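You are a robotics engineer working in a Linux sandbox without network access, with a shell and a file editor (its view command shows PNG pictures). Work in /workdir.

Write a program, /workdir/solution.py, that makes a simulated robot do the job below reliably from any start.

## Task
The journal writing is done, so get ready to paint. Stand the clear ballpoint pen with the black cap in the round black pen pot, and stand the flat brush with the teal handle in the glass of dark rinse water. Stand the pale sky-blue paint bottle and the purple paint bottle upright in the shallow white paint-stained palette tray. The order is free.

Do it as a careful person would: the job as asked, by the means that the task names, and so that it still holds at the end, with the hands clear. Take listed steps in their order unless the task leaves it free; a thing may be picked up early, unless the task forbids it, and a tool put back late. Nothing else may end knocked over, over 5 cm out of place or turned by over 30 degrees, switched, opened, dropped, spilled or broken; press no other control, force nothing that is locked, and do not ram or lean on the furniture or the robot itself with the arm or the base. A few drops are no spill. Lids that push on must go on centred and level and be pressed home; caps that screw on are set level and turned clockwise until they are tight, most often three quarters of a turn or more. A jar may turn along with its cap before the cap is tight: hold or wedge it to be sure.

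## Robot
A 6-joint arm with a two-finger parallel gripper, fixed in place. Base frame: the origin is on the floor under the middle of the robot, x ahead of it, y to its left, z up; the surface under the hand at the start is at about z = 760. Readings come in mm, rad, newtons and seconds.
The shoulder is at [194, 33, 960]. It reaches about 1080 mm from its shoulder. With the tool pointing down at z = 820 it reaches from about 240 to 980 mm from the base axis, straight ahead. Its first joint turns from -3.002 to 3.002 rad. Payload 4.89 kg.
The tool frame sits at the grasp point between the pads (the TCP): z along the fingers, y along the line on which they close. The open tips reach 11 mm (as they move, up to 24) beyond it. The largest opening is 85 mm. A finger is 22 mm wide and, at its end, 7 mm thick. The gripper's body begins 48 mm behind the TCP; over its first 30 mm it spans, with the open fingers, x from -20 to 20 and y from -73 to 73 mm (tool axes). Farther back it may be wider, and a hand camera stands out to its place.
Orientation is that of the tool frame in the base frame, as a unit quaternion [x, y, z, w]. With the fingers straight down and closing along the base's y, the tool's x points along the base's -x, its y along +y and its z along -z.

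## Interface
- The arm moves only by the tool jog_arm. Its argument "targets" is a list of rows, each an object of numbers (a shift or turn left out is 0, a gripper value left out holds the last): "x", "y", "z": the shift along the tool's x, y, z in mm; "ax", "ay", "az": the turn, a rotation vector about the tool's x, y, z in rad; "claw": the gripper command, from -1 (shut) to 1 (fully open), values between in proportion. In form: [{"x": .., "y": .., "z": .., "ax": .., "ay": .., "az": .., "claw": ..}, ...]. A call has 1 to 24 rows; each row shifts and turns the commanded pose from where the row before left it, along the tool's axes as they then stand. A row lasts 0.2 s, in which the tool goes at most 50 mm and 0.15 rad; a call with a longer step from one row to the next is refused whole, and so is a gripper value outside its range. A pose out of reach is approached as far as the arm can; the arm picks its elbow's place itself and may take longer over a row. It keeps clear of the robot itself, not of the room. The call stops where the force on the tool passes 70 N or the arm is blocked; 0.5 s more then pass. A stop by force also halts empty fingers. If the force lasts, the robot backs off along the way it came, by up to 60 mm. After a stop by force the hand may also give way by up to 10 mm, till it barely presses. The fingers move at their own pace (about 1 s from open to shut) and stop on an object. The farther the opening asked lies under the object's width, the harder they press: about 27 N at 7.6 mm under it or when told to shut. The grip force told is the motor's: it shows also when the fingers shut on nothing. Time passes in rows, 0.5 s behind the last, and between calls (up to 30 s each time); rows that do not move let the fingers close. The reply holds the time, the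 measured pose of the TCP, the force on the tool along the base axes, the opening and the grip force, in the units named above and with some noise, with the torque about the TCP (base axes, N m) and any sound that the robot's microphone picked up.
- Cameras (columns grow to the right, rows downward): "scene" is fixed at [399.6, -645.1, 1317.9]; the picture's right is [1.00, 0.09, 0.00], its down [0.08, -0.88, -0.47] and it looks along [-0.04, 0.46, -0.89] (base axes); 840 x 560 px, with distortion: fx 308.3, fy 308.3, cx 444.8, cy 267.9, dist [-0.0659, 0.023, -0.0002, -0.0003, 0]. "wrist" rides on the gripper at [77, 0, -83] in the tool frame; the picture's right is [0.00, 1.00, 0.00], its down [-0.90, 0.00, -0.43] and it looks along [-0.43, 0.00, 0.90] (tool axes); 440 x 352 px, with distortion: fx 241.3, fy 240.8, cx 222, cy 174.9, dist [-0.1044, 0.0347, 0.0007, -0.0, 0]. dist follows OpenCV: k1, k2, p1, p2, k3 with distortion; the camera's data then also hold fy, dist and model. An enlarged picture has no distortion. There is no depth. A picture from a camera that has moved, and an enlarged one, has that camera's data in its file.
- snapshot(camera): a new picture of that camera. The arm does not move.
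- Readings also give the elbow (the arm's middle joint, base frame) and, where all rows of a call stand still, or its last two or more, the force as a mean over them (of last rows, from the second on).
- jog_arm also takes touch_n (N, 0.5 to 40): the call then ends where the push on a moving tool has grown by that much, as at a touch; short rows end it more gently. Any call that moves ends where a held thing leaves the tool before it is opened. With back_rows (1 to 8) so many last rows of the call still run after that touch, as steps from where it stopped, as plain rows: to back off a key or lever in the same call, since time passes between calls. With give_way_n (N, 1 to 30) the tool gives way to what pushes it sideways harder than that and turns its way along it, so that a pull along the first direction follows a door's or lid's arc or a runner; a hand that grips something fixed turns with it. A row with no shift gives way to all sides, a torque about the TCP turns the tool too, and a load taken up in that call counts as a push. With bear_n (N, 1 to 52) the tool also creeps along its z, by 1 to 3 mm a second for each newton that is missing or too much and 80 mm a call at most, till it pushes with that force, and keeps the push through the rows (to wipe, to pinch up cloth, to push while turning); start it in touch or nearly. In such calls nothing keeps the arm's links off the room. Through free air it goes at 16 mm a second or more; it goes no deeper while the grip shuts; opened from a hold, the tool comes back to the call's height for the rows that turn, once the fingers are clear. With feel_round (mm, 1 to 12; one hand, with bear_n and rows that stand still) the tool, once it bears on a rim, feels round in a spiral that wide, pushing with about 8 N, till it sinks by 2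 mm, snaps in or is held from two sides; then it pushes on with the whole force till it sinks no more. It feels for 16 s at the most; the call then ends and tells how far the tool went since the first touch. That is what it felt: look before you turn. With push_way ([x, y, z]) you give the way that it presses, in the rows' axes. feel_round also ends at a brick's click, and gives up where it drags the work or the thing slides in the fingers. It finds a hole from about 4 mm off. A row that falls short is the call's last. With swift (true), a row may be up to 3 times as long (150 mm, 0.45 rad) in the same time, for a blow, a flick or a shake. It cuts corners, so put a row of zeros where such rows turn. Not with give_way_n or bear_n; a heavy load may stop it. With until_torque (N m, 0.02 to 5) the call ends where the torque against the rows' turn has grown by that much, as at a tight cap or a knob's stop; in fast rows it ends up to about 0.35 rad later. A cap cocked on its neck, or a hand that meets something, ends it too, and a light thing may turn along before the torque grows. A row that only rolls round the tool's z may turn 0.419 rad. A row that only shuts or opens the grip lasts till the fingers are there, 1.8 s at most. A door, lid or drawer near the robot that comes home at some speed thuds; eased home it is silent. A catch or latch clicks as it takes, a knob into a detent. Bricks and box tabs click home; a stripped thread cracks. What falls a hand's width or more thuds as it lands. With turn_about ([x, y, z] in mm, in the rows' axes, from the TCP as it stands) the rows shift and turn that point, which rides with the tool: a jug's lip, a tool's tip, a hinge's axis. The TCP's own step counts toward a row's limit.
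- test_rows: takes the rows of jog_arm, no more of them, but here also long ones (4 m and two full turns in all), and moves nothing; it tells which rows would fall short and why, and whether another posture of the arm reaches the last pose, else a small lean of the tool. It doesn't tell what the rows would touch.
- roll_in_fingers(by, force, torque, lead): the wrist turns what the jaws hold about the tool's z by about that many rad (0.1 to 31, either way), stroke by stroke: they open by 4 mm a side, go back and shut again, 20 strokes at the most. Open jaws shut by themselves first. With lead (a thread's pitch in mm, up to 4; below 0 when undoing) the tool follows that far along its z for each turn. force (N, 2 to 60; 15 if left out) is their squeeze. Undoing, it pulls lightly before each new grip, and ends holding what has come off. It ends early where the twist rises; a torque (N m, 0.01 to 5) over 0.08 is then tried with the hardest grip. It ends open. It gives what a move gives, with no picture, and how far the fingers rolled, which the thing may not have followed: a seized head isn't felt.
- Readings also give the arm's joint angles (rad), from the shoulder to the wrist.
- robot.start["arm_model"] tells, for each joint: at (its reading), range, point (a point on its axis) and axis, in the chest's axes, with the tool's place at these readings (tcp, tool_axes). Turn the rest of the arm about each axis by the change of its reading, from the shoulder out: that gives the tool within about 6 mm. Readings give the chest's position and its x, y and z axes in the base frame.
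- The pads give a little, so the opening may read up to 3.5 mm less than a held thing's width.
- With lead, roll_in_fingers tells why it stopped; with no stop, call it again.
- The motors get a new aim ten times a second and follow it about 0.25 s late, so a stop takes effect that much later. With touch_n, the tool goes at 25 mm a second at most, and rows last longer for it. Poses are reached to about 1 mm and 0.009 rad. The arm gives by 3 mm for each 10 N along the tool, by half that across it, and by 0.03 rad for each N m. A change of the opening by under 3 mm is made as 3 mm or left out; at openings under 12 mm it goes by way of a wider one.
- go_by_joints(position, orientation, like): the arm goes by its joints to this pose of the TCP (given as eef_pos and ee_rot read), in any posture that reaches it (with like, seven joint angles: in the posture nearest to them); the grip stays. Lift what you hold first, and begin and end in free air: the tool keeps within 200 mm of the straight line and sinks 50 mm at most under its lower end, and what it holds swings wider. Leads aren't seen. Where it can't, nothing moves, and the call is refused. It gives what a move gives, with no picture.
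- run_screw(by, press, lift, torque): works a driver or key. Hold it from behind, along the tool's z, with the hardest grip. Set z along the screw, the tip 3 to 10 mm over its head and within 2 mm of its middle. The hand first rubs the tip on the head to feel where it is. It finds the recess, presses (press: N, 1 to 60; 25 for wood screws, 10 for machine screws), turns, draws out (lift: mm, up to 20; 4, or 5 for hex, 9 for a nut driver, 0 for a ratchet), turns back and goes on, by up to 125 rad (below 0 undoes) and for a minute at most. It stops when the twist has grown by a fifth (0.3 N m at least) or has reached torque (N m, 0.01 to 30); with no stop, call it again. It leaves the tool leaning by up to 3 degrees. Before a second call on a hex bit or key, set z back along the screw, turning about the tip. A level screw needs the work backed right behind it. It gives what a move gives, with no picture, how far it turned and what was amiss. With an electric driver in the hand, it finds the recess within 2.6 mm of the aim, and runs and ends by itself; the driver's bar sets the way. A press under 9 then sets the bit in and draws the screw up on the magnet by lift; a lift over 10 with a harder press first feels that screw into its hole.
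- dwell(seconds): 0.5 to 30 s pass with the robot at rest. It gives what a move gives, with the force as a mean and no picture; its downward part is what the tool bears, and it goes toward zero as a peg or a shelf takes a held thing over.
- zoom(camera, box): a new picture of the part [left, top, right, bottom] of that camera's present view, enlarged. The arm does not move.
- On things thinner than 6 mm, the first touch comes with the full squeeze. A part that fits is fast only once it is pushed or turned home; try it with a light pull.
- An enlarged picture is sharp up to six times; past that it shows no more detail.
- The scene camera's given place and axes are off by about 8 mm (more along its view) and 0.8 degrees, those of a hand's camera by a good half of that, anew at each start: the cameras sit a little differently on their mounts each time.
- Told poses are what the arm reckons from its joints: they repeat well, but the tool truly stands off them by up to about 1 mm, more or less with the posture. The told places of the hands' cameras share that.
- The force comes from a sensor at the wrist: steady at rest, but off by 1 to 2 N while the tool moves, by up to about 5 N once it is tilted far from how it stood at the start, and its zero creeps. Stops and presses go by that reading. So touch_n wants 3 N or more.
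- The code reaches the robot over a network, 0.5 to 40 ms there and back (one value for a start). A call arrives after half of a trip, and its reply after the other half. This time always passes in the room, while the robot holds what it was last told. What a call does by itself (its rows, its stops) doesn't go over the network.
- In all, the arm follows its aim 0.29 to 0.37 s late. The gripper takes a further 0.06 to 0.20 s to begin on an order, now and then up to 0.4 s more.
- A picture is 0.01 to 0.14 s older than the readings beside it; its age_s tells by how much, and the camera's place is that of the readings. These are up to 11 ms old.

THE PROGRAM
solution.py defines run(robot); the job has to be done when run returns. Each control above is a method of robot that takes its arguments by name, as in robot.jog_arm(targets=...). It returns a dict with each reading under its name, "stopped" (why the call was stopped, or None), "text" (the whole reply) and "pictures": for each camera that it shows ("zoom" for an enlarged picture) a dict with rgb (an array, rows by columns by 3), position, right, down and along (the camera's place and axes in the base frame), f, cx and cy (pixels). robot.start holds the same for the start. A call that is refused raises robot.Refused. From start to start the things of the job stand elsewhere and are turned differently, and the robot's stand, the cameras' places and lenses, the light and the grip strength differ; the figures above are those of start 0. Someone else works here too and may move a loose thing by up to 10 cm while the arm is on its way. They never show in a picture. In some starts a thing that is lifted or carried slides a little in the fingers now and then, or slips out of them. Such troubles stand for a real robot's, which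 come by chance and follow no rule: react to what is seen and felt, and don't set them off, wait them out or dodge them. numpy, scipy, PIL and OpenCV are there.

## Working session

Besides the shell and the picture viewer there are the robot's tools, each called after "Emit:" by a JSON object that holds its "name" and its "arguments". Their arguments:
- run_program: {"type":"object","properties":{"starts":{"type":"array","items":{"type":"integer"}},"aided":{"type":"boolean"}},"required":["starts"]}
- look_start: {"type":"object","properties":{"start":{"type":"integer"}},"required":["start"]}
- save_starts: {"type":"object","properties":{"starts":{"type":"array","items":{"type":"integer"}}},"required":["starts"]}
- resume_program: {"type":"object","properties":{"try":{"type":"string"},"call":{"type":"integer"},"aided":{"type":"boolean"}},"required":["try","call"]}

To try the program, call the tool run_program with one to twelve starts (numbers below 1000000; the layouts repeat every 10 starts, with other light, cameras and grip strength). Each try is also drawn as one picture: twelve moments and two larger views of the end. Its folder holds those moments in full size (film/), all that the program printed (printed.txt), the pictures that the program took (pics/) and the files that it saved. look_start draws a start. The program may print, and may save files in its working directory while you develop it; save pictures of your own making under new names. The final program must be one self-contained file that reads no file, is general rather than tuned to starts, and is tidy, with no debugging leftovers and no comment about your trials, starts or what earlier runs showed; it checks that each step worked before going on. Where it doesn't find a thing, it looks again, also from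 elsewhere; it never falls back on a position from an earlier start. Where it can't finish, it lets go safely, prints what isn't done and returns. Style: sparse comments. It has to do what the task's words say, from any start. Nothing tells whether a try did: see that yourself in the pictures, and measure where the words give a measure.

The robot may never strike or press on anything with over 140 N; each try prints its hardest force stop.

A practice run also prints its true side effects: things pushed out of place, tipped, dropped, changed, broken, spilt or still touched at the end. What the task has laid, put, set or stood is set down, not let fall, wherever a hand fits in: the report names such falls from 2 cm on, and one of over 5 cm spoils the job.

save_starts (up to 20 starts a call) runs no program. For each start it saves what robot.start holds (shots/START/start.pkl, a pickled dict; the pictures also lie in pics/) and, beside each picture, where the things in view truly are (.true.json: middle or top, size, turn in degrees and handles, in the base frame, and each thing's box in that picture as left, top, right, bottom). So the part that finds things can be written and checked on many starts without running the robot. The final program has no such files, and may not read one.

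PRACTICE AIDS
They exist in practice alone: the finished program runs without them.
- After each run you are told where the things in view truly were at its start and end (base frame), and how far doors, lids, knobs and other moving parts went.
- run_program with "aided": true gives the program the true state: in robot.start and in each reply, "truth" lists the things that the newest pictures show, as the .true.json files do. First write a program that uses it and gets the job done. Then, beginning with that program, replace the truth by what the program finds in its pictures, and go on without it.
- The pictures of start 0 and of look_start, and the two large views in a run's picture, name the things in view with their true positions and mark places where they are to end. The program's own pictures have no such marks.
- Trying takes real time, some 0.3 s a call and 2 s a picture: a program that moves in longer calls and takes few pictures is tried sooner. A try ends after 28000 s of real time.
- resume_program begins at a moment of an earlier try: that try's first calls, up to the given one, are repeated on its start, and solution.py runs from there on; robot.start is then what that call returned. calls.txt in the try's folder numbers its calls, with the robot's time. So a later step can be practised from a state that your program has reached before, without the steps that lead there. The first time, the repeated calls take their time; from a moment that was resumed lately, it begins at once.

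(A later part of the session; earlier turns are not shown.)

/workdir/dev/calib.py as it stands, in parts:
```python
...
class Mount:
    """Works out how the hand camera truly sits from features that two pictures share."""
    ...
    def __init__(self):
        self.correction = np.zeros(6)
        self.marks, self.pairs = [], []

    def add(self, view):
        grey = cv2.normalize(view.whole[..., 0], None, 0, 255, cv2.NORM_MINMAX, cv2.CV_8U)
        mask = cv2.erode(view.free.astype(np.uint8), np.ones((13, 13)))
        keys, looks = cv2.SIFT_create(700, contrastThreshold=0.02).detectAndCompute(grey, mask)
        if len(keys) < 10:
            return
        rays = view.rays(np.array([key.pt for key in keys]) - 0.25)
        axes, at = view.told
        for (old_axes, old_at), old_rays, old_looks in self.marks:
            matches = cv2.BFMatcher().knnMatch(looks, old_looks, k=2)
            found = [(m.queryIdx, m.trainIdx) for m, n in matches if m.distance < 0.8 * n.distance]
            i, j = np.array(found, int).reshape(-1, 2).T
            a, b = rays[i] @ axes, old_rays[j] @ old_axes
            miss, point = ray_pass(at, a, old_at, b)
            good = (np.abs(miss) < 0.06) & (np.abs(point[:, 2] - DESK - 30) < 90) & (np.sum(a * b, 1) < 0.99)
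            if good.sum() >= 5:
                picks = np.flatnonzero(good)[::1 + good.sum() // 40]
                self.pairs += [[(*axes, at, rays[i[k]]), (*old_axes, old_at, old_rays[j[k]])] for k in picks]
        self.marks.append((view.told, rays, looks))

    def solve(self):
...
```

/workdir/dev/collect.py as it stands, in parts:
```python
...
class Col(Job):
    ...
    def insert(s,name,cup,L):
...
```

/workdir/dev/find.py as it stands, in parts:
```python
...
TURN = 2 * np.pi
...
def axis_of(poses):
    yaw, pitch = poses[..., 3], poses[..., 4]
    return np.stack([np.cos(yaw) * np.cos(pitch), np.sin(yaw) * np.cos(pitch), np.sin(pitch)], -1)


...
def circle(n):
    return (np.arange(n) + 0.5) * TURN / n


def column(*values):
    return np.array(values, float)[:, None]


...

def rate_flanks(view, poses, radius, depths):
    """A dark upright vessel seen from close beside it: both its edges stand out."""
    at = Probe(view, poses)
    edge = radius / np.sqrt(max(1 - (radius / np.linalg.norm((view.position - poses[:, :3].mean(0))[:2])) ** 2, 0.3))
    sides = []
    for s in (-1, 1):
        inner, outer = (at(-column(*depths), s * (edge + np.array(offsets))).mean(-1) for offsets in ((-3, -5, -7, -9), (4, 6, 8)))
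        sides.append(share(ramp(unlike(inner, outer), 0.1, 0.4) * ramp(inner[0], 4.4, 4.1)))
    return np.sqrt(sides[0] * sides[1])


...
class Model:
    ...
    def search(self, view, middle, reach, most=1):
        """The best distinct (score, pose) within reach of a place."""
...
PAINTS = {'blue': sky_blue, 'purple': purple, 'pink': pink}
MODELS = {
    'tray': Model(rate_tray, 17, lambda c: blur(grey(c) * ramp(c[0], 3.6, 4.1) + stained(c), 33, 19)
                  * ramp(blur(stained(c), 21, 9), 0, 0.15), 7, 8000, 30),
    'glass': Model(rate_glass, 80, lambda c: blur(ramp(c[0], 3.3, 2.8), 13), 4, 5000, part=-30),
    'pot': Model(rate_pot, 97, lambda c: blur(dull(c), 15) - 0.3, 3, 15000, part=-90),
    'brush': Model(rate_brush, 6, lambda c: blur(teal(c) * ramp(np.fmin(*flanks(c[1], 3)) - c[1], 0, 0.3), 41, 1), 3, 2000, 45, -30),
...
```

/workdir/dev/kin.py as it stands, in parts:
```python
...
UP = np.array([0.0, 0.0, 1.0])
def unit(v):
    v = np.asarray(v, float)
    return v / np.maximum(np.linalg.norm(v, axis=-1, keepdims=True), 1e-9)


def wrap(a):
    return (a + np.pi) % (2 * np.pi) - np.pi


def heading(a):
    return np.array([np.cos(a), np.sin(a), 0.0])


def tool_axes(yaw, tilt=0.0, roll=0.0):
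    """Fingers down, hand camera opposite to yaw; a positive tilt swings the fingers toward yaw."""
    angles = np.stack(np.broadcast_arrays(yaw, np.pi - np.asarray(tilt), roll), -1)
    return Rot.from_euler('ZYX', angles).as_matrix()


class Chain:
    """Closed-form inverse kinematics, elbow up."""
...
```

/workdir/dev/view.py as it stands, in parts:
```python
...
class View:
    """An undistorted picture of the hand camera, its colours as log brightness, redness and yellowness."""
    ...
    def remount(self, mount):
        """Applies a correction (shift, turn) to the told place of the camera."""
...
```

```bash
cd /workdir/dev; cp arm.py arm_old.py; cat > arm.py <<'E'
from kin import *
import itertools
from collections import namedtuple

DESK = 760.0
FULL_OPEN = 85.0
TIP_REACH = 24.0


class Trouble(Exception):
    pass


class Dropped(Trouble):
    pass


# What the hand holds: its lower end and its outline in tool axes, the hand's tilt that stands it, and where it came from.
Load = namedtuple('Load', 'name end balls least_width tilt origin')


def grid(*axes):
    return np.array(list(itertools.product(*axes)), float).T


def hand_balls(width):
    """The hand as balls: rows of x, y, z and radius in tool axes, the bulky ones last."""
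    h = width / 2
    tips = [(x, s * (h + 5), z, 6.5) for x in (-5, 5) for s in (-1, 1) for z in (17, 2)]
    links = [(x, s * y, z, r) for s in (-1, 1) for x, y, z, r in (
        (6, h + 12, -18, 11), (-6, h + 12, -18, 11), (0, 0.6 * h + 30, -45, 17),
        (0, 0.25 * h + 47, -75, 18), (0, 16, -72, 23))]
    rest = [(0, 0, -125, 42), (0, 0, -180, 42), (82, 0, -100, 24), (-44, 0, -100, 24)]
    return np.array(tips + links + rest, float)


def clearance(points, radii, posts):
    """Least gap between balls (..., n, 3) and upright posts given as (x, y, radius, top)."""
    gap = np.full(points.shape[:-1], 1e3)
    for x, y, radius, top in posts:
        side, over = np.hypot(points[..., 0] - x, points[..., 1] - y) - radius, points[..., 2] - top
        gap = np.minimum(gap, np.hypot(np.maximum(side, 0), np.maximum(over, 0)) + np.minimum(np.maximum(side, over), 0))
    return (gap - radii).min(-1)


def angles_of(R):
    """Yaw, tilt and roll of tool_axes."""
    yaw, pitch, roll = Rot.from_matrix(R @ tool_axes(0.0).T).as_euler('ZYX')
    return np.array([yaw, -pitch, -roll])


def row_between(p0, R0, p1, R1):
    step = np.r_[R0.T @ (p1 - p0), Rot.from_matrix(R0.T @ R1).as_rotvec()]
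    return dict(zip(('x', 'y', 'z', 'ax', 'ay', 'az'), step.tolist()))


def line(p0, a0, p1, a1, step=45.0):
    turn = np.linalg.norm(a1 - a0) + 0.3 * min(abs(a1[0] - a0[0]), abs(a1[2] - a0[2]))
    n = int(np.ceil(max(np.linalg.norm(p1 - p0) / step, turn / min(0.14, step / 200), 1)))
    s = np.arange(1, n + 1)[:, None] / n
    return list(zip(p0 + s * (p1 - p0), tool_axes(*(a0 + s * (a1 - a0)).T)))


class Arm:
    def __init__(self, robot):
        self.robot = robot
        self.chain = Chain(robot.start)
        self.reply = robot.start
        self.p, self.R = self.measured()
        self.load = None

    def measured(self):
        return np.array(self.reply['eef_pos'], float), Rot.from_quat(self.reply['ee_rot']).as_matrix()

    @property
    def width(self):
        return self.reply['width']

    def follow(self, poses, width=None, **options):
        """Runs through the poses, one per row; returns whether it got through them all."""
        for first in range(0, len(poses), 24):
            rows = []
            for p, R in poses[first:first + 24]:
                rows.append(row_between(self.p, self.R, p, R))
                if width is not None:
                    rows[-1]['claw'] = float(np.clip(2 * width / FULL_OPEN - 1, -1, 1))
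                self.p, self.R = p, R
            try:
                self.reply = self.robot.jog_arm(targets=rows, **options)
            except self.robot.Refused as refusal:
                self.p, self.R = self.measured()
                raise Trouble(f'a move was refused: {refusal}')
            p, R = self.measured()
            off = np.linalg.norm(p - self.p) > 6 or Rot.from_matrix(R.T @ self.R).magnitude() > 0.05
            stopped = off or self.reply['stopped']
            if stopped:
                self.p, self.R = p, R
            if self.load and self.width < self.load.least_width:
                name, self.load = self.load.name, None
                raise Dropped(f'the {name} slipped out of the fingers')
            if stopped:
                return False
        return True

    def shift(self, to, step=25.0, **options):
        a = angles_of(self.R)
        return self.follow(line(self.p, a, np.asarray(to, float), a, step), **options)

    def stay(self, width=None):
        self.follow([(self.p, self.R)], width=width)

    def allows(self, poses):
        """Whether the arm can run through the poses in its posture without meeting the robot's body."""
        p, R = map(np.array, zip((self.p, self.R), *poses))
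        q, room, _ = self.chain.solve(p, R)
        if room[1:].min() < min(room[0], 0) - 0.02 or np.abs(np.diff(q, axis=0)).max() > 0.6:
            return False
        if np.abs(q[:, 0]).max() < 1.5 and q[:, 1].min() > 0:
            return True
        picks = np.unique(np.linspace(0, len(poses), 25).round().astype(int))
        rows = [row_between(p[i], R[i], p[j], R[j]) for i, j in zip(picks, picks[1:])]
        try:
            return 'would fall short' not in self.robot.test_rows(targets=rows)
        except self.robot.Refused:
            return False

    def easy_reach(self, p):
        out = (p - self.chain.base) * [1, 1, 0]
        return p + unit(out) * (np.clip(np.linalg.norm(out), 450, 700) - np.linalg.norm(out))

    def height_over(self, posts, *axes):
        """The height of the TCP at which hand and load pass over everything, at any of these axes."""
        balls = np.array([*hand_balls(self.width), *(self.load.balls if self.load else ())])
        hang = max((balls[:, 3] - balls[:, :3] @ R[2]).max() for R in axes)
        return max([DESK + 105] + [post[3] for post in posts]) + 15 + hang

    def route(self, stops, R, posts):
        """Poses that lead over the posts to the first stop, turning whichever way the wrist allows."""
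        p, step = stops[0], 30 if self.load else 45
        a0, a1 = angles_of(self.R), angles_of(R)
        turn = wrap(a1[0] - a0[0])
        onward = [pose for A, B in zip(stops, stops[1:]) for pose in line(A, a1, B, a1)]
        nearby = np.linalg.norm(p - self.p) < 15 and np.abs(wrap(a1 - a0)).max() < 0.1
        height = 0 if nearby else self.height_over(posts, self.R, R, tool_axes(0.0))
        top0, top1 = (np.array([v[0], v[1], max(v[2], height)]) for v in (self.p, p))
        cut = unit((top1 - top0) * [1, 1, 0]) * min(70, np.linalg.norm(top1 - top0) / 3)
        for slant, via in ((0, ()), (0, (0.5,)), (1, ()), (1, (0.25, 0.5, 0.75))):
            for way in (turn, turn - np.sign(turn) * 2 * np.pi):
                a1[0] = a0[0] + way
                middle = [(self.easy_reach(top0 + s * (top1 - top0)), np.array([a0[0] + s * way, 0, 0])) for s in via]
                corners = [(self.p, a0), (top0 + slant * cut, a0), *middle, (top1 - slant * cut, a1), (p, a1)]
                poses = [pose for A, B in zip(corners, corners[1:]) if np.abs(np.r_[A[0] - B[0], A[1] - B[1]]).max() > 1e-3
                         for pose in line(*A, *B, step)] or [(p, R)]
                if self.allows(poses + onward):
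                    return poses
        return None

    def go_best(self, stops, R, cost, posts, width, want=15.0):
        """Of candidate moves, stops (n, m, 3) at axes R (n, 3, 3), goes to the start of the best; returns its index."""
        axes = np.broadcast_to(R[:, None], stops.shape + (3,))
        q, room, wrist = self.chain.solve(stops, axes)
        balls = hand_balls(width)
        centres = np.concatenate([stops[..., None, :] + np.einsum('...ij,kj->...ki', axes, balls[:, :3]), wrist], -2)
        radii = np.r_[balls[:, 3], [65] * 3]
        gap = np.minimum(clearance(centres, radii, posts), (centres[..., -7:, 2] - radii[-7:]).min(-1) - DESK - 30).min(1)
        room = np.where(np.ptp(q[..., 5], axis=1) > 2, -1, room.min(1))
        strain = 0.1 * np.abs(q[:, 0] - self.chain.solve(self.p, self.R)[0]).max(-1)
        strain += 12 * np.maximum(np.abs(q[..., 0]).max(1) - 1.8, 0) + 3 * np.maximum(-q[..., 1].min(1) - 0.25, 0)
        merit = 3 * np.minimum(gap / want, 1) + 6 * np.minimum(room, 0.3) - strain - cost
        for i in [i for i in np.argsort(-merit) if room[i] > 0.02 and gap[i] > -6][:25]:
            poses = self.route(stops[i], R[i], posts)
            if poses:
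                if not self.follow(poses, width=None if self.load else FULL_OPEN):
                    raise Trouble('the arm was stopped on its way')
                return i
        raise Trouble('there is no way for the arm')
E
cat > eyes.py <<'E'
from find import *
from calib import Mount

CAMERA = np.array([77.0, 0.0, -83.0])
SURE = {'tray': 0.8, 'glass': 0.62, 'pot': 0.62, 'brush': 0.8, 'pen': 0.85, 'blue': 0.7, 'purple': 0.7, 'pink': 0.7}
LIKELY = {'tray': 0.72, 'glass': 0.54, 'pot': 0.54, 'brush': 0.62, 'pen': 0.6, 'blue': 0.55, 'purple': 0.55}
RADII = {'glass': 39, 'pot': 41, 'blue': 17.5, 'purple': 17.5, 'pink': 17.5}


def apart(a, b):
    return np.linalg.norm(a[:2] - b[:2])


def upright(pose):
    return pose[4] > 1


def models_of(name):
    return [MODELS[key] for key in (name, 'lying ' + name) if key in MODELS]


class Eyes:
    """Finds things with the hand camera and keeps track of where they were last seen."""

    def __init__(self, robot, arm):
        self.robot, self.arm = robot, arm
        self.mount = Mount()
        self.known, self.leaning, self.overview = {}, {}, []

    def posts(self, without=None):
        posts = []
        for name, pose in self.known.items():
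            if name == without or (self.arm.load and name == self.arm.load.name):
                continue
            u, w = heading(pose[3]), heading(pose[3] + TURN / 4)
            if name == 'tray':
                rim = [a * u + s * 66 * w for s in (-1, 1) for a in range(-112, 113, 14)]
                rim += [s * 116 * u + a * w for s in (-1, 1) for a in range(-56, 57, 14)]
                posts += [(*(pose[:3] + at)[:2], 3, pose[2] + 1) for at in rim]
            elif name in RADII and upright(pose):
                posts.append((*pose[:2], RADII[name], pose[2] + (10.5 if name in PAINTS else 1)))
            elif name in PAINTS:
                posts += [(*(pose[:3] + a * u)[:2], 17.5, pose[2] + 18) for a in (-30, -10, 15, 40)]
        for pose in self.leaning.values():
            posts += [(x, y, 12, z + 8) for x, y, z in pose[:3] - column(25, 50, 75, 100) * axis_of(pose)]
        return posts

    def shoot(self):
        self.arm.stay()
        picture = self.robot.snapshot(camera='wrist')['pictures']['wrist']
        view = View(picture, self.arm.measured(), self.arm.width, self.arm.load.balls if self.arm.load else ())
        if len(self.mount.marks) < 22 and not self.arm.load:
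            self.mount.add(view)
            self.mount.solve()
        view.remount(self.mount.correction)
        return view

    def look_at(self, spot, yaw=None, slant=0.0, distance=305.0):
        """A picture with the spot in its clear part, from straight above or as near to the slant as the arm allows."""
        load, posts = self.arm.load, self.posts()
        tilts = load.tilt + np.array([-0.4, -0.2, 0]) if load and load.name in PAINTS else np.radians(np.arange(-38, 45, 8))
        yaws, tilts, sides = grid(circle(24), tilts, (-0.3, 0.3) if load else (0,))
        R = tool_axes(yaws, tilts)
        sight = np.einsum('nij,nj->ni', R, unit(np.c_[np.full(len(R), -0.25), sides, np.ones(len(R))]))
        level = {tilt: self.arm.height_over(posts, tool_axes(0.0, tilt)) for tilt in set(tilts)}
        lowest = np.array([level[tilt] for tilt in tilts]) + (R @ CAMERA)[:, 2] - spot[2]
        stops = spot[:3] - R @ CAMERA + sight * (np.maximum(DESK + distance - spot[2], lowest) / sight[:, 2])[:, None]
        cost = 4 * np.abs(tilts + 0.245 - slant) + (0 if yaw is None else 1.5 * np.abs(wrap(yaws - yaw)))
        self.arm.go_best(stops[:, None], R, cost, posts, self.arm.width if load else FULL_OPEN)
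        return self.shoot()

    def sweep(self, shift=0.0):
        """Pictures of all that lies within reach."""
        views = []
        inner = [(az, 400, -0.05) for az in (-85, -45, -5, 35, 75)]
        outer = [(az, 770, 0.2) for az in (70, 42, 14, -14, -42, -70)]
        for az, radius, slant in inner + outer:
            az = np.radians(az) + shift
            spot = self.arm.chain.base * [1, 1, 0] + radius * heading(az) + DESK * UP
            try:
                views.append(self.look_at(spot, az, slant, 440))
            except Dropped:
                raise
            except Trouble:
                continue
        return views

    def begin(self):
        """Surveys the desk, then pictures its busiest part from all sides to settle the camera's mount."""
        self.overview = self.sweep()
        if not self.mount.points:
            return
        points = np.array(self.mount.points)
        crowd = (np.linalg.norm(points[:, None, :2] - points[:, :2], axis=-1) < 120).sum(1)
        spot = self.arm.easy_reach(np.r_[points[crowd.argmax(), :2], DESK])
        yaw = angles_of(self.arm.R)[0]
        for turn, slant in ((0, 0.3), (1.6, 0.0), (3.1, 0.3), (4.7, 0.0)):
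            self.look_at(spot, yaw + turn, slant, 280)
        for view in self.overview:
            view.remount(self.mount.correction)

    def sightings(self, name, view, middle=None, reach=None, most=1):
        if middle is None:
            reach = view.position[2] - DESK
            middle = view.position + 0.5 * reach * view.axes[2]
        found = [f for model in models_of(name) for f in model.search(view, middle, reach, most)]
        return sorted(found, key=lambda f: -f[0])

    def note_neighbours(self, view, spot):
        for name in RADII:
            for score, pose in MODELS[name].search(view, spot, 220):
                if score > SURE[name] + 0.05:
                    self.known[name] = pose

    def examine(self, name, spot):
        """Looks closely at a place, if need be again from other sides; returns the best (score, pose, view)."""
        best, yaw = (0.0, None, None), None
        for slant in (0.0, 0.0, 0.3, -0.25):
            view = self.look_at(spot, yaw, slant)
            self.note_neighbours(view, spot)
            found = self.sightings(name, view, spot, 170)
            if not found or found[0][0] < 0.42:
                if yaw is not None:
                    break
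            else:
                score, pose = found[0]
                centred, spot = apart(pose, spot) < 50, pose
                if not centred:
                    continue
                best = max(best, (score, pose, view), key=lambda b: b[0])
                if score > SURE[name]:
                    break
            yaw = angles_of(self.arm.R)[0] + 1.6
        return best

    def leads(self, name):
        """Ever wider guesses at where a thing is, as batches of places."""
        def ranked(views):
            found = [f for view in views for f in self.sightings(name, view, most=2)]
            return [pose for score, pose in sorted(found, key=lambda f: -f[0]) if score > 0.35]

        if name in self.known:
            last = self.known[name]
            yield [last]
            yaw = angles_of(self.arm.R)[0]
            yield ranked([self.look_at(self.arm.easy_reach(last), yaw + turn, 0, 450) for turn in (0, np.pi)])
        else:
            yield ranked(self.overview)
        for shift in (0.25, 0.0):
            yield ranked(self.sweep(shift))

    def locate(self, name):
        """Finds a thing anew; returns its pose and the picture that shows it."""
        best = (0.0, None, None)
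        for batch, places in enumerate(self.leads(name)):
            tried = []
            for place in places:
                if len(tried) < 4 and best[0] < SURE[name] and all(apart(place, other) > 45 for other in tried):
                    tried.append(place)
                    try:
                        best = max(best, self.examine(name, place), key=lambda b: b[0])
                    except Dropped:
                        raise
                    except Trouble:
                        continue
            expected = batch == 0 and name in self.known and best[0] and apart(best[1], places[0]) < 10
            if best[0] > (LIKELY if batch or expected else SURE)[name]:
                self.known[name] = best[1]
                return best[1:]
        self.known.pop(name, None)
        raise Trouble(f'the {name} was not found')

    def follow_up(self, name, least):
        """From where the hand is: the thing's pose if it is still about where it was, else None."""
        pose = self.known[name]
        model = models_of(name)[name in PAINTS and not upright(pose)]
        score, now = model.refine(self.shoot(), pose)
        return now if score > least and apart(now, pose) < 14 else None
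E
cat > job.py <<'E'
from eyes import *

HOMES = {'blue': 'tray', 'purple': 'tray', 'brush': 'glass', 'pen': 'pot'}
WORDING = {'blue': 'the sky-blue bottle is not standing in the tray', 'purple': 'the purple bottle is not standing in the tray',
           'brush': 'the brush is not standing in the glass', 'pen': 'the pen is not standing in the pot'}
LEAN = np.radians(31)

Stick = namedtuple('Stick', 'tip length radius grips floor rest rate flanks')
STICKS = {'brush': Stick(100, 200, 10, (120, 112, 130, 142, 154), DESK + 9, 30, rate_leaning_brush, (34, range(30, 46, 3))),
          'pen': Stick(72, 165, 6, (131, 124, 138, 145), DESK + 6, 32, rate_leaning_pen, (40, range(3, 40, 5)))}


class Job:
    def __init__(self, robot):
        self.arm = Arm(robot)
        self.eyes = Eyes(robot, self.arm)

    def grasps(self, name, pose):
        """Ways to take a thing: stops (above, near, there), tool axes, costs and the opening."""
        if name in PAINTS and upright(pose):
            yaw, tilt = grid(circle(72), np.radians([0, 10, 20, 30, 40]))
            R = tool_axes(yaw, tilt)
            return pose[:3] - 28.5 * UP - column(95, 62, 0) * R[:, None, :, 2], R, np.abs(tilt - 0.2), 52
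        u = heading(pose[3])
        if name in PAINTS:
            turn, tilt = grid(np.radians([0, -6, 6, -12, 12]), np.radians([-45, -52]))
            R = tool_axes(pose[3] + turn, tilt)
            there = pose[:3] + 11 * u - 12 * R[..., 2]
            return there[:, None] + column(110, 55, 0) * UP, R, 3 * np.abs(turn) - tilt, 58
        stick = STICKS[name]
        grip, turn, tilt = grid(stick.grips, np.radians([0, -4, 4, -8, 8, -13, 13]), np.radians([0, -10, 10, 20]))
        R = tool_axes(pose[3] + np.pi + turn, tilt)
        there = pose[:3] + (stick.tip - grip)[:, None] * u - 20 * R[..., 2]
        there[:, 2] = pose[2] - 5 + TIP_REACH * np.cos(tilt) + 11 * np.abs(np.sin(tilt))
        cost = np.abs(grip - stick.grips[0]) / 40 + 3 * np.abs(turn) + 8 * np.abs(tilt)
        return there[:, None] + column(95, 32, 0) * UP, R, cost, 30

    def close_in(self, name):
        """Brings the open fingers just short of the thing, checking that it is still there; returns the grasp point."""
        arm, eyes = self.arm, self.eyes
        for _ in range(4):
            pose, _ = eyes.locate(name)
            stops, R, cost, opening = self.grasps(name, pose)
            i = arm.go_best(stops, R, cost, eyes.posts(without=name), opening, want=7)
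            seen = eyes.follow_up(name, 0.5)
            if seen is None:
                continue
            eyes.known[name] = seen
            stops, R = (v[i] for v in self.grasps(name, seen)[:2])
            a0, a1 = angles_of(arm.R), angles_of(R)
            arm.follow(line(arm.p, a0, stops[0], a0 + wrap(a1 - a0)), width=opening)
            if arm.shift(stops[1], 5, touch_n=5) and eyes.follow_up(name, 0.42) is not None:
                return stops[2]
            arm.shift(stops[0])
        raise Trouble(f'the hand could not get at the {name}')

    def pick(self, name):
        arm = self.arm
        there = self.close_in(name)
        pose, back = self.eyes.known[name], unit(arm.p - there)
        tilt = angles_of(arm.R)[1]
        if upright(pose):
            reached = arm.shift(there, 5, touch_n=5)
            end, along, length, radius, widths = pose[:3] - 88.5 * UP, UP, 99, 19, (29, 39)
        else:
            reached = arm.shift(there + 14 * UP, 4, touch_n=4) and arm.shift(there - 12 * UP, 1.5, touch_n=4)
            arm.shift(arm.p + (5 if name in PAINTS else 0.7) * UP)
            reached = arm.p[2] < there[2] + 35
            middle = pose[:3] + (arm.p[2] - there[2]) * UP
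            if name in PAINTS:
                along, length, radius, widths = heading(pose[3]), 99, 19, (29, 39)
                end, tilt = middle - 44 * along, tilt + TURN / 4
            else:
                stick = STICKS[name]
                along, length, radius, widths = -heading(pose[3]), stick.length, stick.radius, (5.5, 15)
                end, tilt = middle - stick.tip * along, tilt + TURN / 4 - LEAN
        opening = arm.width
        if reached:
            arm.stay(0)
        if not reached or not widths[0] < arm.width < widths[1]:
            arm.stay(opening)
            arm.shift(arm.p + 70 * back)
            raise Trouble(f'the fingers missed the {name}')
        end, along = arm.R.T @ (end - arm.p) * [1, 0, 1], unit(arm.R.T @ along * [1, 0, 1])
        balls = [(*(end + s * along), radius) for s in np.arange(radius / 2, length, radius / 2)]
        arm.load = Load(name, end, balls, 0.6 * widths[0], tilt, (arm.p, arm.R))
        arm.shift(arm.p + 60 * UP, 15)

    def release(self, opening):
        arm = self.arm
        arm.load = None
        arm.stay(opening)
        arm.shift(arm.p - 65 * arm.R[:, 2], 20)

    def stand_bottle(self, name):
        arm, eyes, load = self.arm, self.eyes, self.arm.load
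        for _ in range(4):
            tray, _ = eyes.locate('tray')
            posts = eyes.posts()
            yaw, along, across = grid(circle(36), (-38, 38, -60, 60, 0), (0, -20, 20))
            R = tool_axes(yaw, load.tilt)
            foot = tray[:3] + along[:, None] * heading(tray[3]) + across[:, None] * heading(tray[3] + TURN / 4) - 13 * UP
            there = foot - R @ load.end
            free = clearance(foot[:, None] + 25 * UP, 17.5, [post for post in posts if post[3] > DESK + 25])
            cost = np.abs(np.abs(along) - 38) / 25 + np.abs(across) / 25 + np.maximum(35 - free, 0) / 4
            stops = np.stack([there + 115 * UP, there + 60 * UP, there, there - 65 * R[..., 2]], 1)
            i = arm.go_best(stops, R, cost, posts, 55, want=25)
            if arm.shift(there[i] + 28 * UP, 5, touch_n=5):
                seen = eyes.follow_up('tray', 0.5)
                if seen is not None and not arm.shift(there[i] - 20 * UP, 2.5, touch_n=4) and arm.p[2] < there[i, 2] + 11:
                    eyes.known[name] = np.r_[foot[i] + 88.5 * UP, 0, TURN / 4]
                    return self.release(55)
            arm.shift(stops[i, 0])
        raise Trouble('there was no sure place in the tray')

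    def stand_stick(self, name):
        arm, eyes, load, stick = self.arm, self.eyes, self.arm.load, STICKS[name]
        doubted = None
        for _ in range(4):
            cup, _ = eyes.locate(HOMES[name])
            confirmed = doubted is not None and apart(doubted, cup) < 6
            yaw, depth = circle(36), cup[2] - stick.floor
            R = tool_axes(yaw, load.tilt)
            over = cup[:3] - R @ load.end
            there = over - depth * UP - np.array([heading(a) for a in yaw]) * depth * np.tan(LEAN) / 2
            stops = np.stack([over + 25 * UP, over, there, there - 65 * R[..., 2]], 1)
            i = arm.go_best(stops, R, 0, eyes.posts(), 30)
            if arm.shift(over[i] - 8 * UP, 5, touch_n=4) and arm.shift(there[i] + 18 * UP, 5, touch_n=4):
                offsets = np.pad(grid(range(-4, 5, 2), range(-4, 5, 2)).T, ((0, 0), (0, 3)))
                if rate_flanks(eyes.shoot(), cup + offsets, *stick.flanks).max() > 0.8 or confirmed:
                    if not arm.shift(there[i] - 16 * UP, 1.5, touch_n=3):
                        arm.shift(arm.p + 1.5 * UP)
                    eyes.known.pop(name)
                    eyes.leaning[name] = np.r_[arm.p + arm.R @ load.end + stick.tip * (np.cos(LEAN) * UP + np.sin(LEAN) * heading(yaw[i])),
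                                               yaw[i] + np.pi, LEAN - TURN / 4]
                    return self.release(32)
                doubted = cup
            arm.shift(over[i])
            arm.shift(stops[i, 0])
        raise Trouble(f'the {name} would not go into the {HOMES[name]}')

    def put_back(self):
        """Sets the load down again where it was taken up."""
        arm = self.arm
        p, R = arm.load.origin
        try:
            arm.go_best((p + column(70, 0) * UP)[None], R[None], 0, self.eyes.posts(), arm.width)
        except Dropped:
            return
        except Trouble:
            p = np.r_[arm.p[:2], DESK]
        arm.shift(p - 15 * UP, 4, touch_n=4)
        self.release(arm.width + 20)

    def leans_in_cup(self, name):
        eyes, stick = self.eyes, STICKS[name]
        cup, view = eyes.locate(HOMES[name])
        x, y, side = grid(range(-40, 41, 4), range(-40, 41, 4), circle(90))
        rim = np.c_[np.cos(side), np.sin(side), 0 * side]
        tip = np.c_[x, y, np.full(len(x), stick.floor - cup[2])]
        fits = (np.hypot(x, y) < stick.rest + 8) & (np.sum(tip * rim, 1) < -20)
        u = unit(tip - stick.rest * rim)[fits]
        poses = np.c_[cup[:3] + tip[fits] - stick.tip * u, np.arctan2(u[:, 1], u[:, 0]), np.arcsin(u[:, 2])]
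        scores = [stick.rate(view, poses)]
        for _ in range(2):
            if len(scores) == 1 and scores[0].max() < 0.3 and name not in eyes.leaning:
                break
            scores.append(stick.rate(eyes.look_at(cup, angles_of(self.arm.R)[0] + 1.6, 0.3), poses))
            agreed = np.sort(scores, 0)[-2]
            if agreed.max() > 0.42:
                eyes.leaning[name] = poses[agreed.argmax()]
                return True
        if eyes.leaning.pop(name, None) is not None:
            eyes.known[name] = np.r_[cup[:2], DESK, 0, 0]
        return False

    def is_home(self, name):
        if name in STICKS:
            return self.leans_in_cup(name)
        tray, _ = self.eyes.locate('tray')
        pose, _ = self.eyes.locate(name)
        along, across = (abs((pose - tray)[:3] @ heading(tray[3] + turn)) for turn in (0, TURN / 4))
        return upright(pose) and along < 96 and across < 46

    def bring_home(self, name):
        """Looks whether the thing is where it belongs and takes it there if not; returns (done, had to be moved)."""
        arm, moved = self.arm, False
        for attempt in range(5):
            try:
                if self.is_home(name):
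                    return True, moved
                if attempt == 4:
                    break
                moved = True
                self.pick(name)
                (self.stand_stick if name in STICKS else self.stand_bottle)(name)
            except Dropped as trouble:
                print(f'{trouble}; looking for it')
                self.eyes.known[name] = np.r_[arm.p[:2], DESK, 0, 0]
            except Trouble as trouble:
                print(trouble)
                if arm.load:
                    self.put_back()
        return False, moved

    def work(self):
        self.eyes.begin()
        for name in ('pot', 'glass'):
            try:
                self.eyes.locate(name)
            except Trouble as trouble:
                print(trouble)
        for _ in range(3):
            results = {name: self.bring_home(name) for name in HOMES}
            self.undone = [name for name, (done, _) in results.items() if not done]
            if not any(moved for _, moved in results.values()):
                break


def run(robot):
    job = Job(robot)
    job.work()
    print(job.undone)
E
python3 - <<'E'
s=open('calib.py').read()
s=s.replace("self.marks, self.pairs = [], []","self.marks, self.pairs, self.points = [], [], []")
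s=s.replace("old_rays[j[k]])] for k in picks]\n","old_rays[j[k]])] for k in picks]\n                self.points += list(point[picks])\n")
open('calib.py','w').write(s)
E
cat > devrun.py <<'E'
"""Development harness: logs what the program does, and keeps its pictures."""
import job, eyes, arm as armmod, numpy as np, pickle, cv2, time, traceback
def install(ns):
    f=open('log.txt','w'); t0=time.time(); S={'n':0,'data':[]}
    def say(*a): print(*a,file=f,flush=True)
    def fmt(v):
        if isinstance(v,np.ndarray): return str((np.r_[v[:3].round(1),np.degrees(v[3:]).round(1)] if v.shape==(5,) else v.round(1)).tolist()) if v.size<7 else '..'
        if isinstance(v,(tuple,list)): return '('+' '.join(fmt(x) for x in v[:4])+')'
        if isinstance(v,(float,np.floating)): return f'{v:.2f}'
        if isinstance(v,(str,int,bool,np.bool_,type(None))): return str(v)
        return '_'
    def trace(cls,name,pre=False):
        g=getattr(cls,name)
        def h(self,*a,**k):
            if pre: say('>>',name,fmt(a))
            try: r=g(self,*a,**k)
            except Exception as e: say('  !!',name,fmt(a),repr(e)); raise
            say('  ',name,fmt(a),'->',fmt(r)); return r
        setattr(cls,name,h)
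    A,E,J=ns['Arm'],ns['Eyes'],ns['Job']
    for n in ('examine','locate'): trace(E,n)
    for n in ('pick','stand_bottle','stand_stick','is_home','put_back'): trace(J,n,True)
    g=A.follow
    def follow(self,poses,width=None,**o):
        try: return g(self,poses,width,**o)
        finally:
            r=self.reply
            if len(poses)>1 or width is not None or r['stopped']:
                say(f"      t={r['t']:.1f} p={np.round(r['eef_pos'],1).tolist()} a={np.degrees(ns['angles_of'](self.R)[:2]).round().tolist()} w={r['width']} F={r['contact_force']} {(r['stopped'] or '').replace('the force on the tool changed by as much as was asked','TOUCH').split('; the commanded')[0]} {r.get('sound','')}")
            if 'truth' in r: S['truth']=r['truth']
    A.follow=follow
    gs=E.shoot
    def shoot(self):
        v=gs(self); S['n']+=1; say(f"      #{S['n']-1} real {time.time()-t0:.0f}s",self.mount.correction[:3].round(1) if len(self.mount.marks)<23 and S['n']<24 else '')
        S['data'].append(dict(rgb=cv2.imencode('.png',v.rgb)[1],lens=v.lens,axes=v.axes,position=v.position,free=np.packbits(v.free))); return v
    E.shoot=shoot
    gr=ns['Model'].refine
    gf=E.follow_up
    def fu(self,name,least,*a):
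        out=[]
        def refine(m,v,p): r=gr(m,v,p); out.append(r); return r
        ns['Model'].refine=refine
        try: r=gf(self,name,least,*a)
        finally: ns['Model'].refine=gr
        say('   follow_up',name,fmt(out[-1]) if out else '','ok' if r is not None else 'LOST'); return r
    E.follow_up=fu
    gfl=ns['rate_flanks']
    def fl(*a): r=gfl(*a); say('   flanks',round(float(r.max()),2)); return r
    ns['rate_flanks']=fl
    return S
def run(robot):
    ns=vars(job); ns['Model']=eyes.Model; S=install(ns)
    try: job.run(robot)
    finally: pickle.dump(S['data'],open('views.pkl','wb'))
E
cat > ../solution.py <<'E'
import sys; sys.path.insert(0,'/workdir/dev')
from devrun import run
E
python3 -c "import devrun"
```

```text
(no output)
```

Emit:
{"name": "run_program", "arguments": {"starts": [200]}}

```text
start 200: the program ran to its end; ended at 331 s after 240 calls; force stops 0; side effects: none; picture: runs/014_start200/film.png
truly, at the start (base frame, mm): ballpoint pen middle [363.0, -661.0, 768.0], turned -175.0 degrees; pen pot middle [161.0, -467.0, 809.0], turned -179.0 degrees; flat brush middle [14.0, -586.0, 765.0], turned 49.0 degrees; rinse glass middle [424.0, -341.0, 800.0], turned 29.0 degrees; paint bottle middle [867.0, -438.0, 807.0], turned 37.0 degrees; palette tray top [606.0, -57.0, 764.0], turned -112.0 degrees; paint bottle middle [869.0, -473.0, 807.0], turned -73.0 degrees; pebble picture offcut middle [718.0, -202.0, 764.0], its own corners [[713.0, -180.0, 764.0], [700.0, -189.0, 764.0], [723.0, -223.0, 763.0], [736.0, -214.0, 764.0]], 100% lying open; palette tray middle [606.0, -57.0, 769.0], turned -112.0 degrees; cream paper sheet middle [781.0, -198.0, 763.0], its own corners [[776.0, -102.0,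 763.0], [687.0, -181.0, 763.0], [786.0, -293.0, 763.0], [876.0, -214.0, 763.0]], 100% lying open; night picture middle [788.0, -209.0, 764.0], its own corners [[798.0, -171.0, 764.0], [749.0, -205.0, 764.0], [777.0, -246.0, 764.0], [827.0, -212.0, 764.0]], 100% lying open
truly, at the end (base frame, mm): ballpoint pen middle [155.0, -466.0, 823.0], turned -168.0 degrees; pen pot middle [161.0, -467.0, 809.0], turned -179.0 degrees; flat brush middle [396.0, -356.0, 844.0], turned 27.0 degrees; rinse glass middle [424.0, -341.0, 800.0], turned 29.0 degrees; paint bottle middle [622.0, -21.0, 808.0], turned 40.0 degrees; paint bottle middle [589.0, -93.0, 808.0], turned 40.0 degrees; pen cap middle [117.0, -457.0, 879.0], turned -168.0 degrees; paint towel middle [333.0, -798.0, 774.0], its own corners [[364.0, -690.0, 766.0], [353.0, -693.0, 772.0], [343.0, -685.0, 776.0], [368.0, -695.0, 783.0]], 27% lying open
truly, parts that move: journal front pages turns from 0 (shut) to 183 (open) degrees: 180.8 at the start, 180.8 to 180.8 on the way, 180.8 at the end; blue paint flip lid turns from 0 (shut) to 150 (open) degrees: -0 at the start, -0 to 0.1 on the way, -0 at the end; pink clip jaw turns from 0 (shut) to 34 (open) degrees: 11.9 at the start, 11.9 to 11.9 on the way, 11.9 at the end; pink paint flip lid turns from 0 (shut) to 150 (open) degrees: -0 at the start, -0 to -0 on the way, -0 at the end; purple paint flip lid turns from 0 (shut) to 150 (open) degrees: -0 at the start, -0 to 0.1 on the way, 0 at the end; written journal page turns from 0 (shut) to 181 (open) degrees: -0 at the start, -0 to -0 on the way, -0 at the end; stamp case lid turns from 0 (shut) to 175 (open) degrees: -0 at the start, -0 to -0 on the way, -0 at the end
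[]
```

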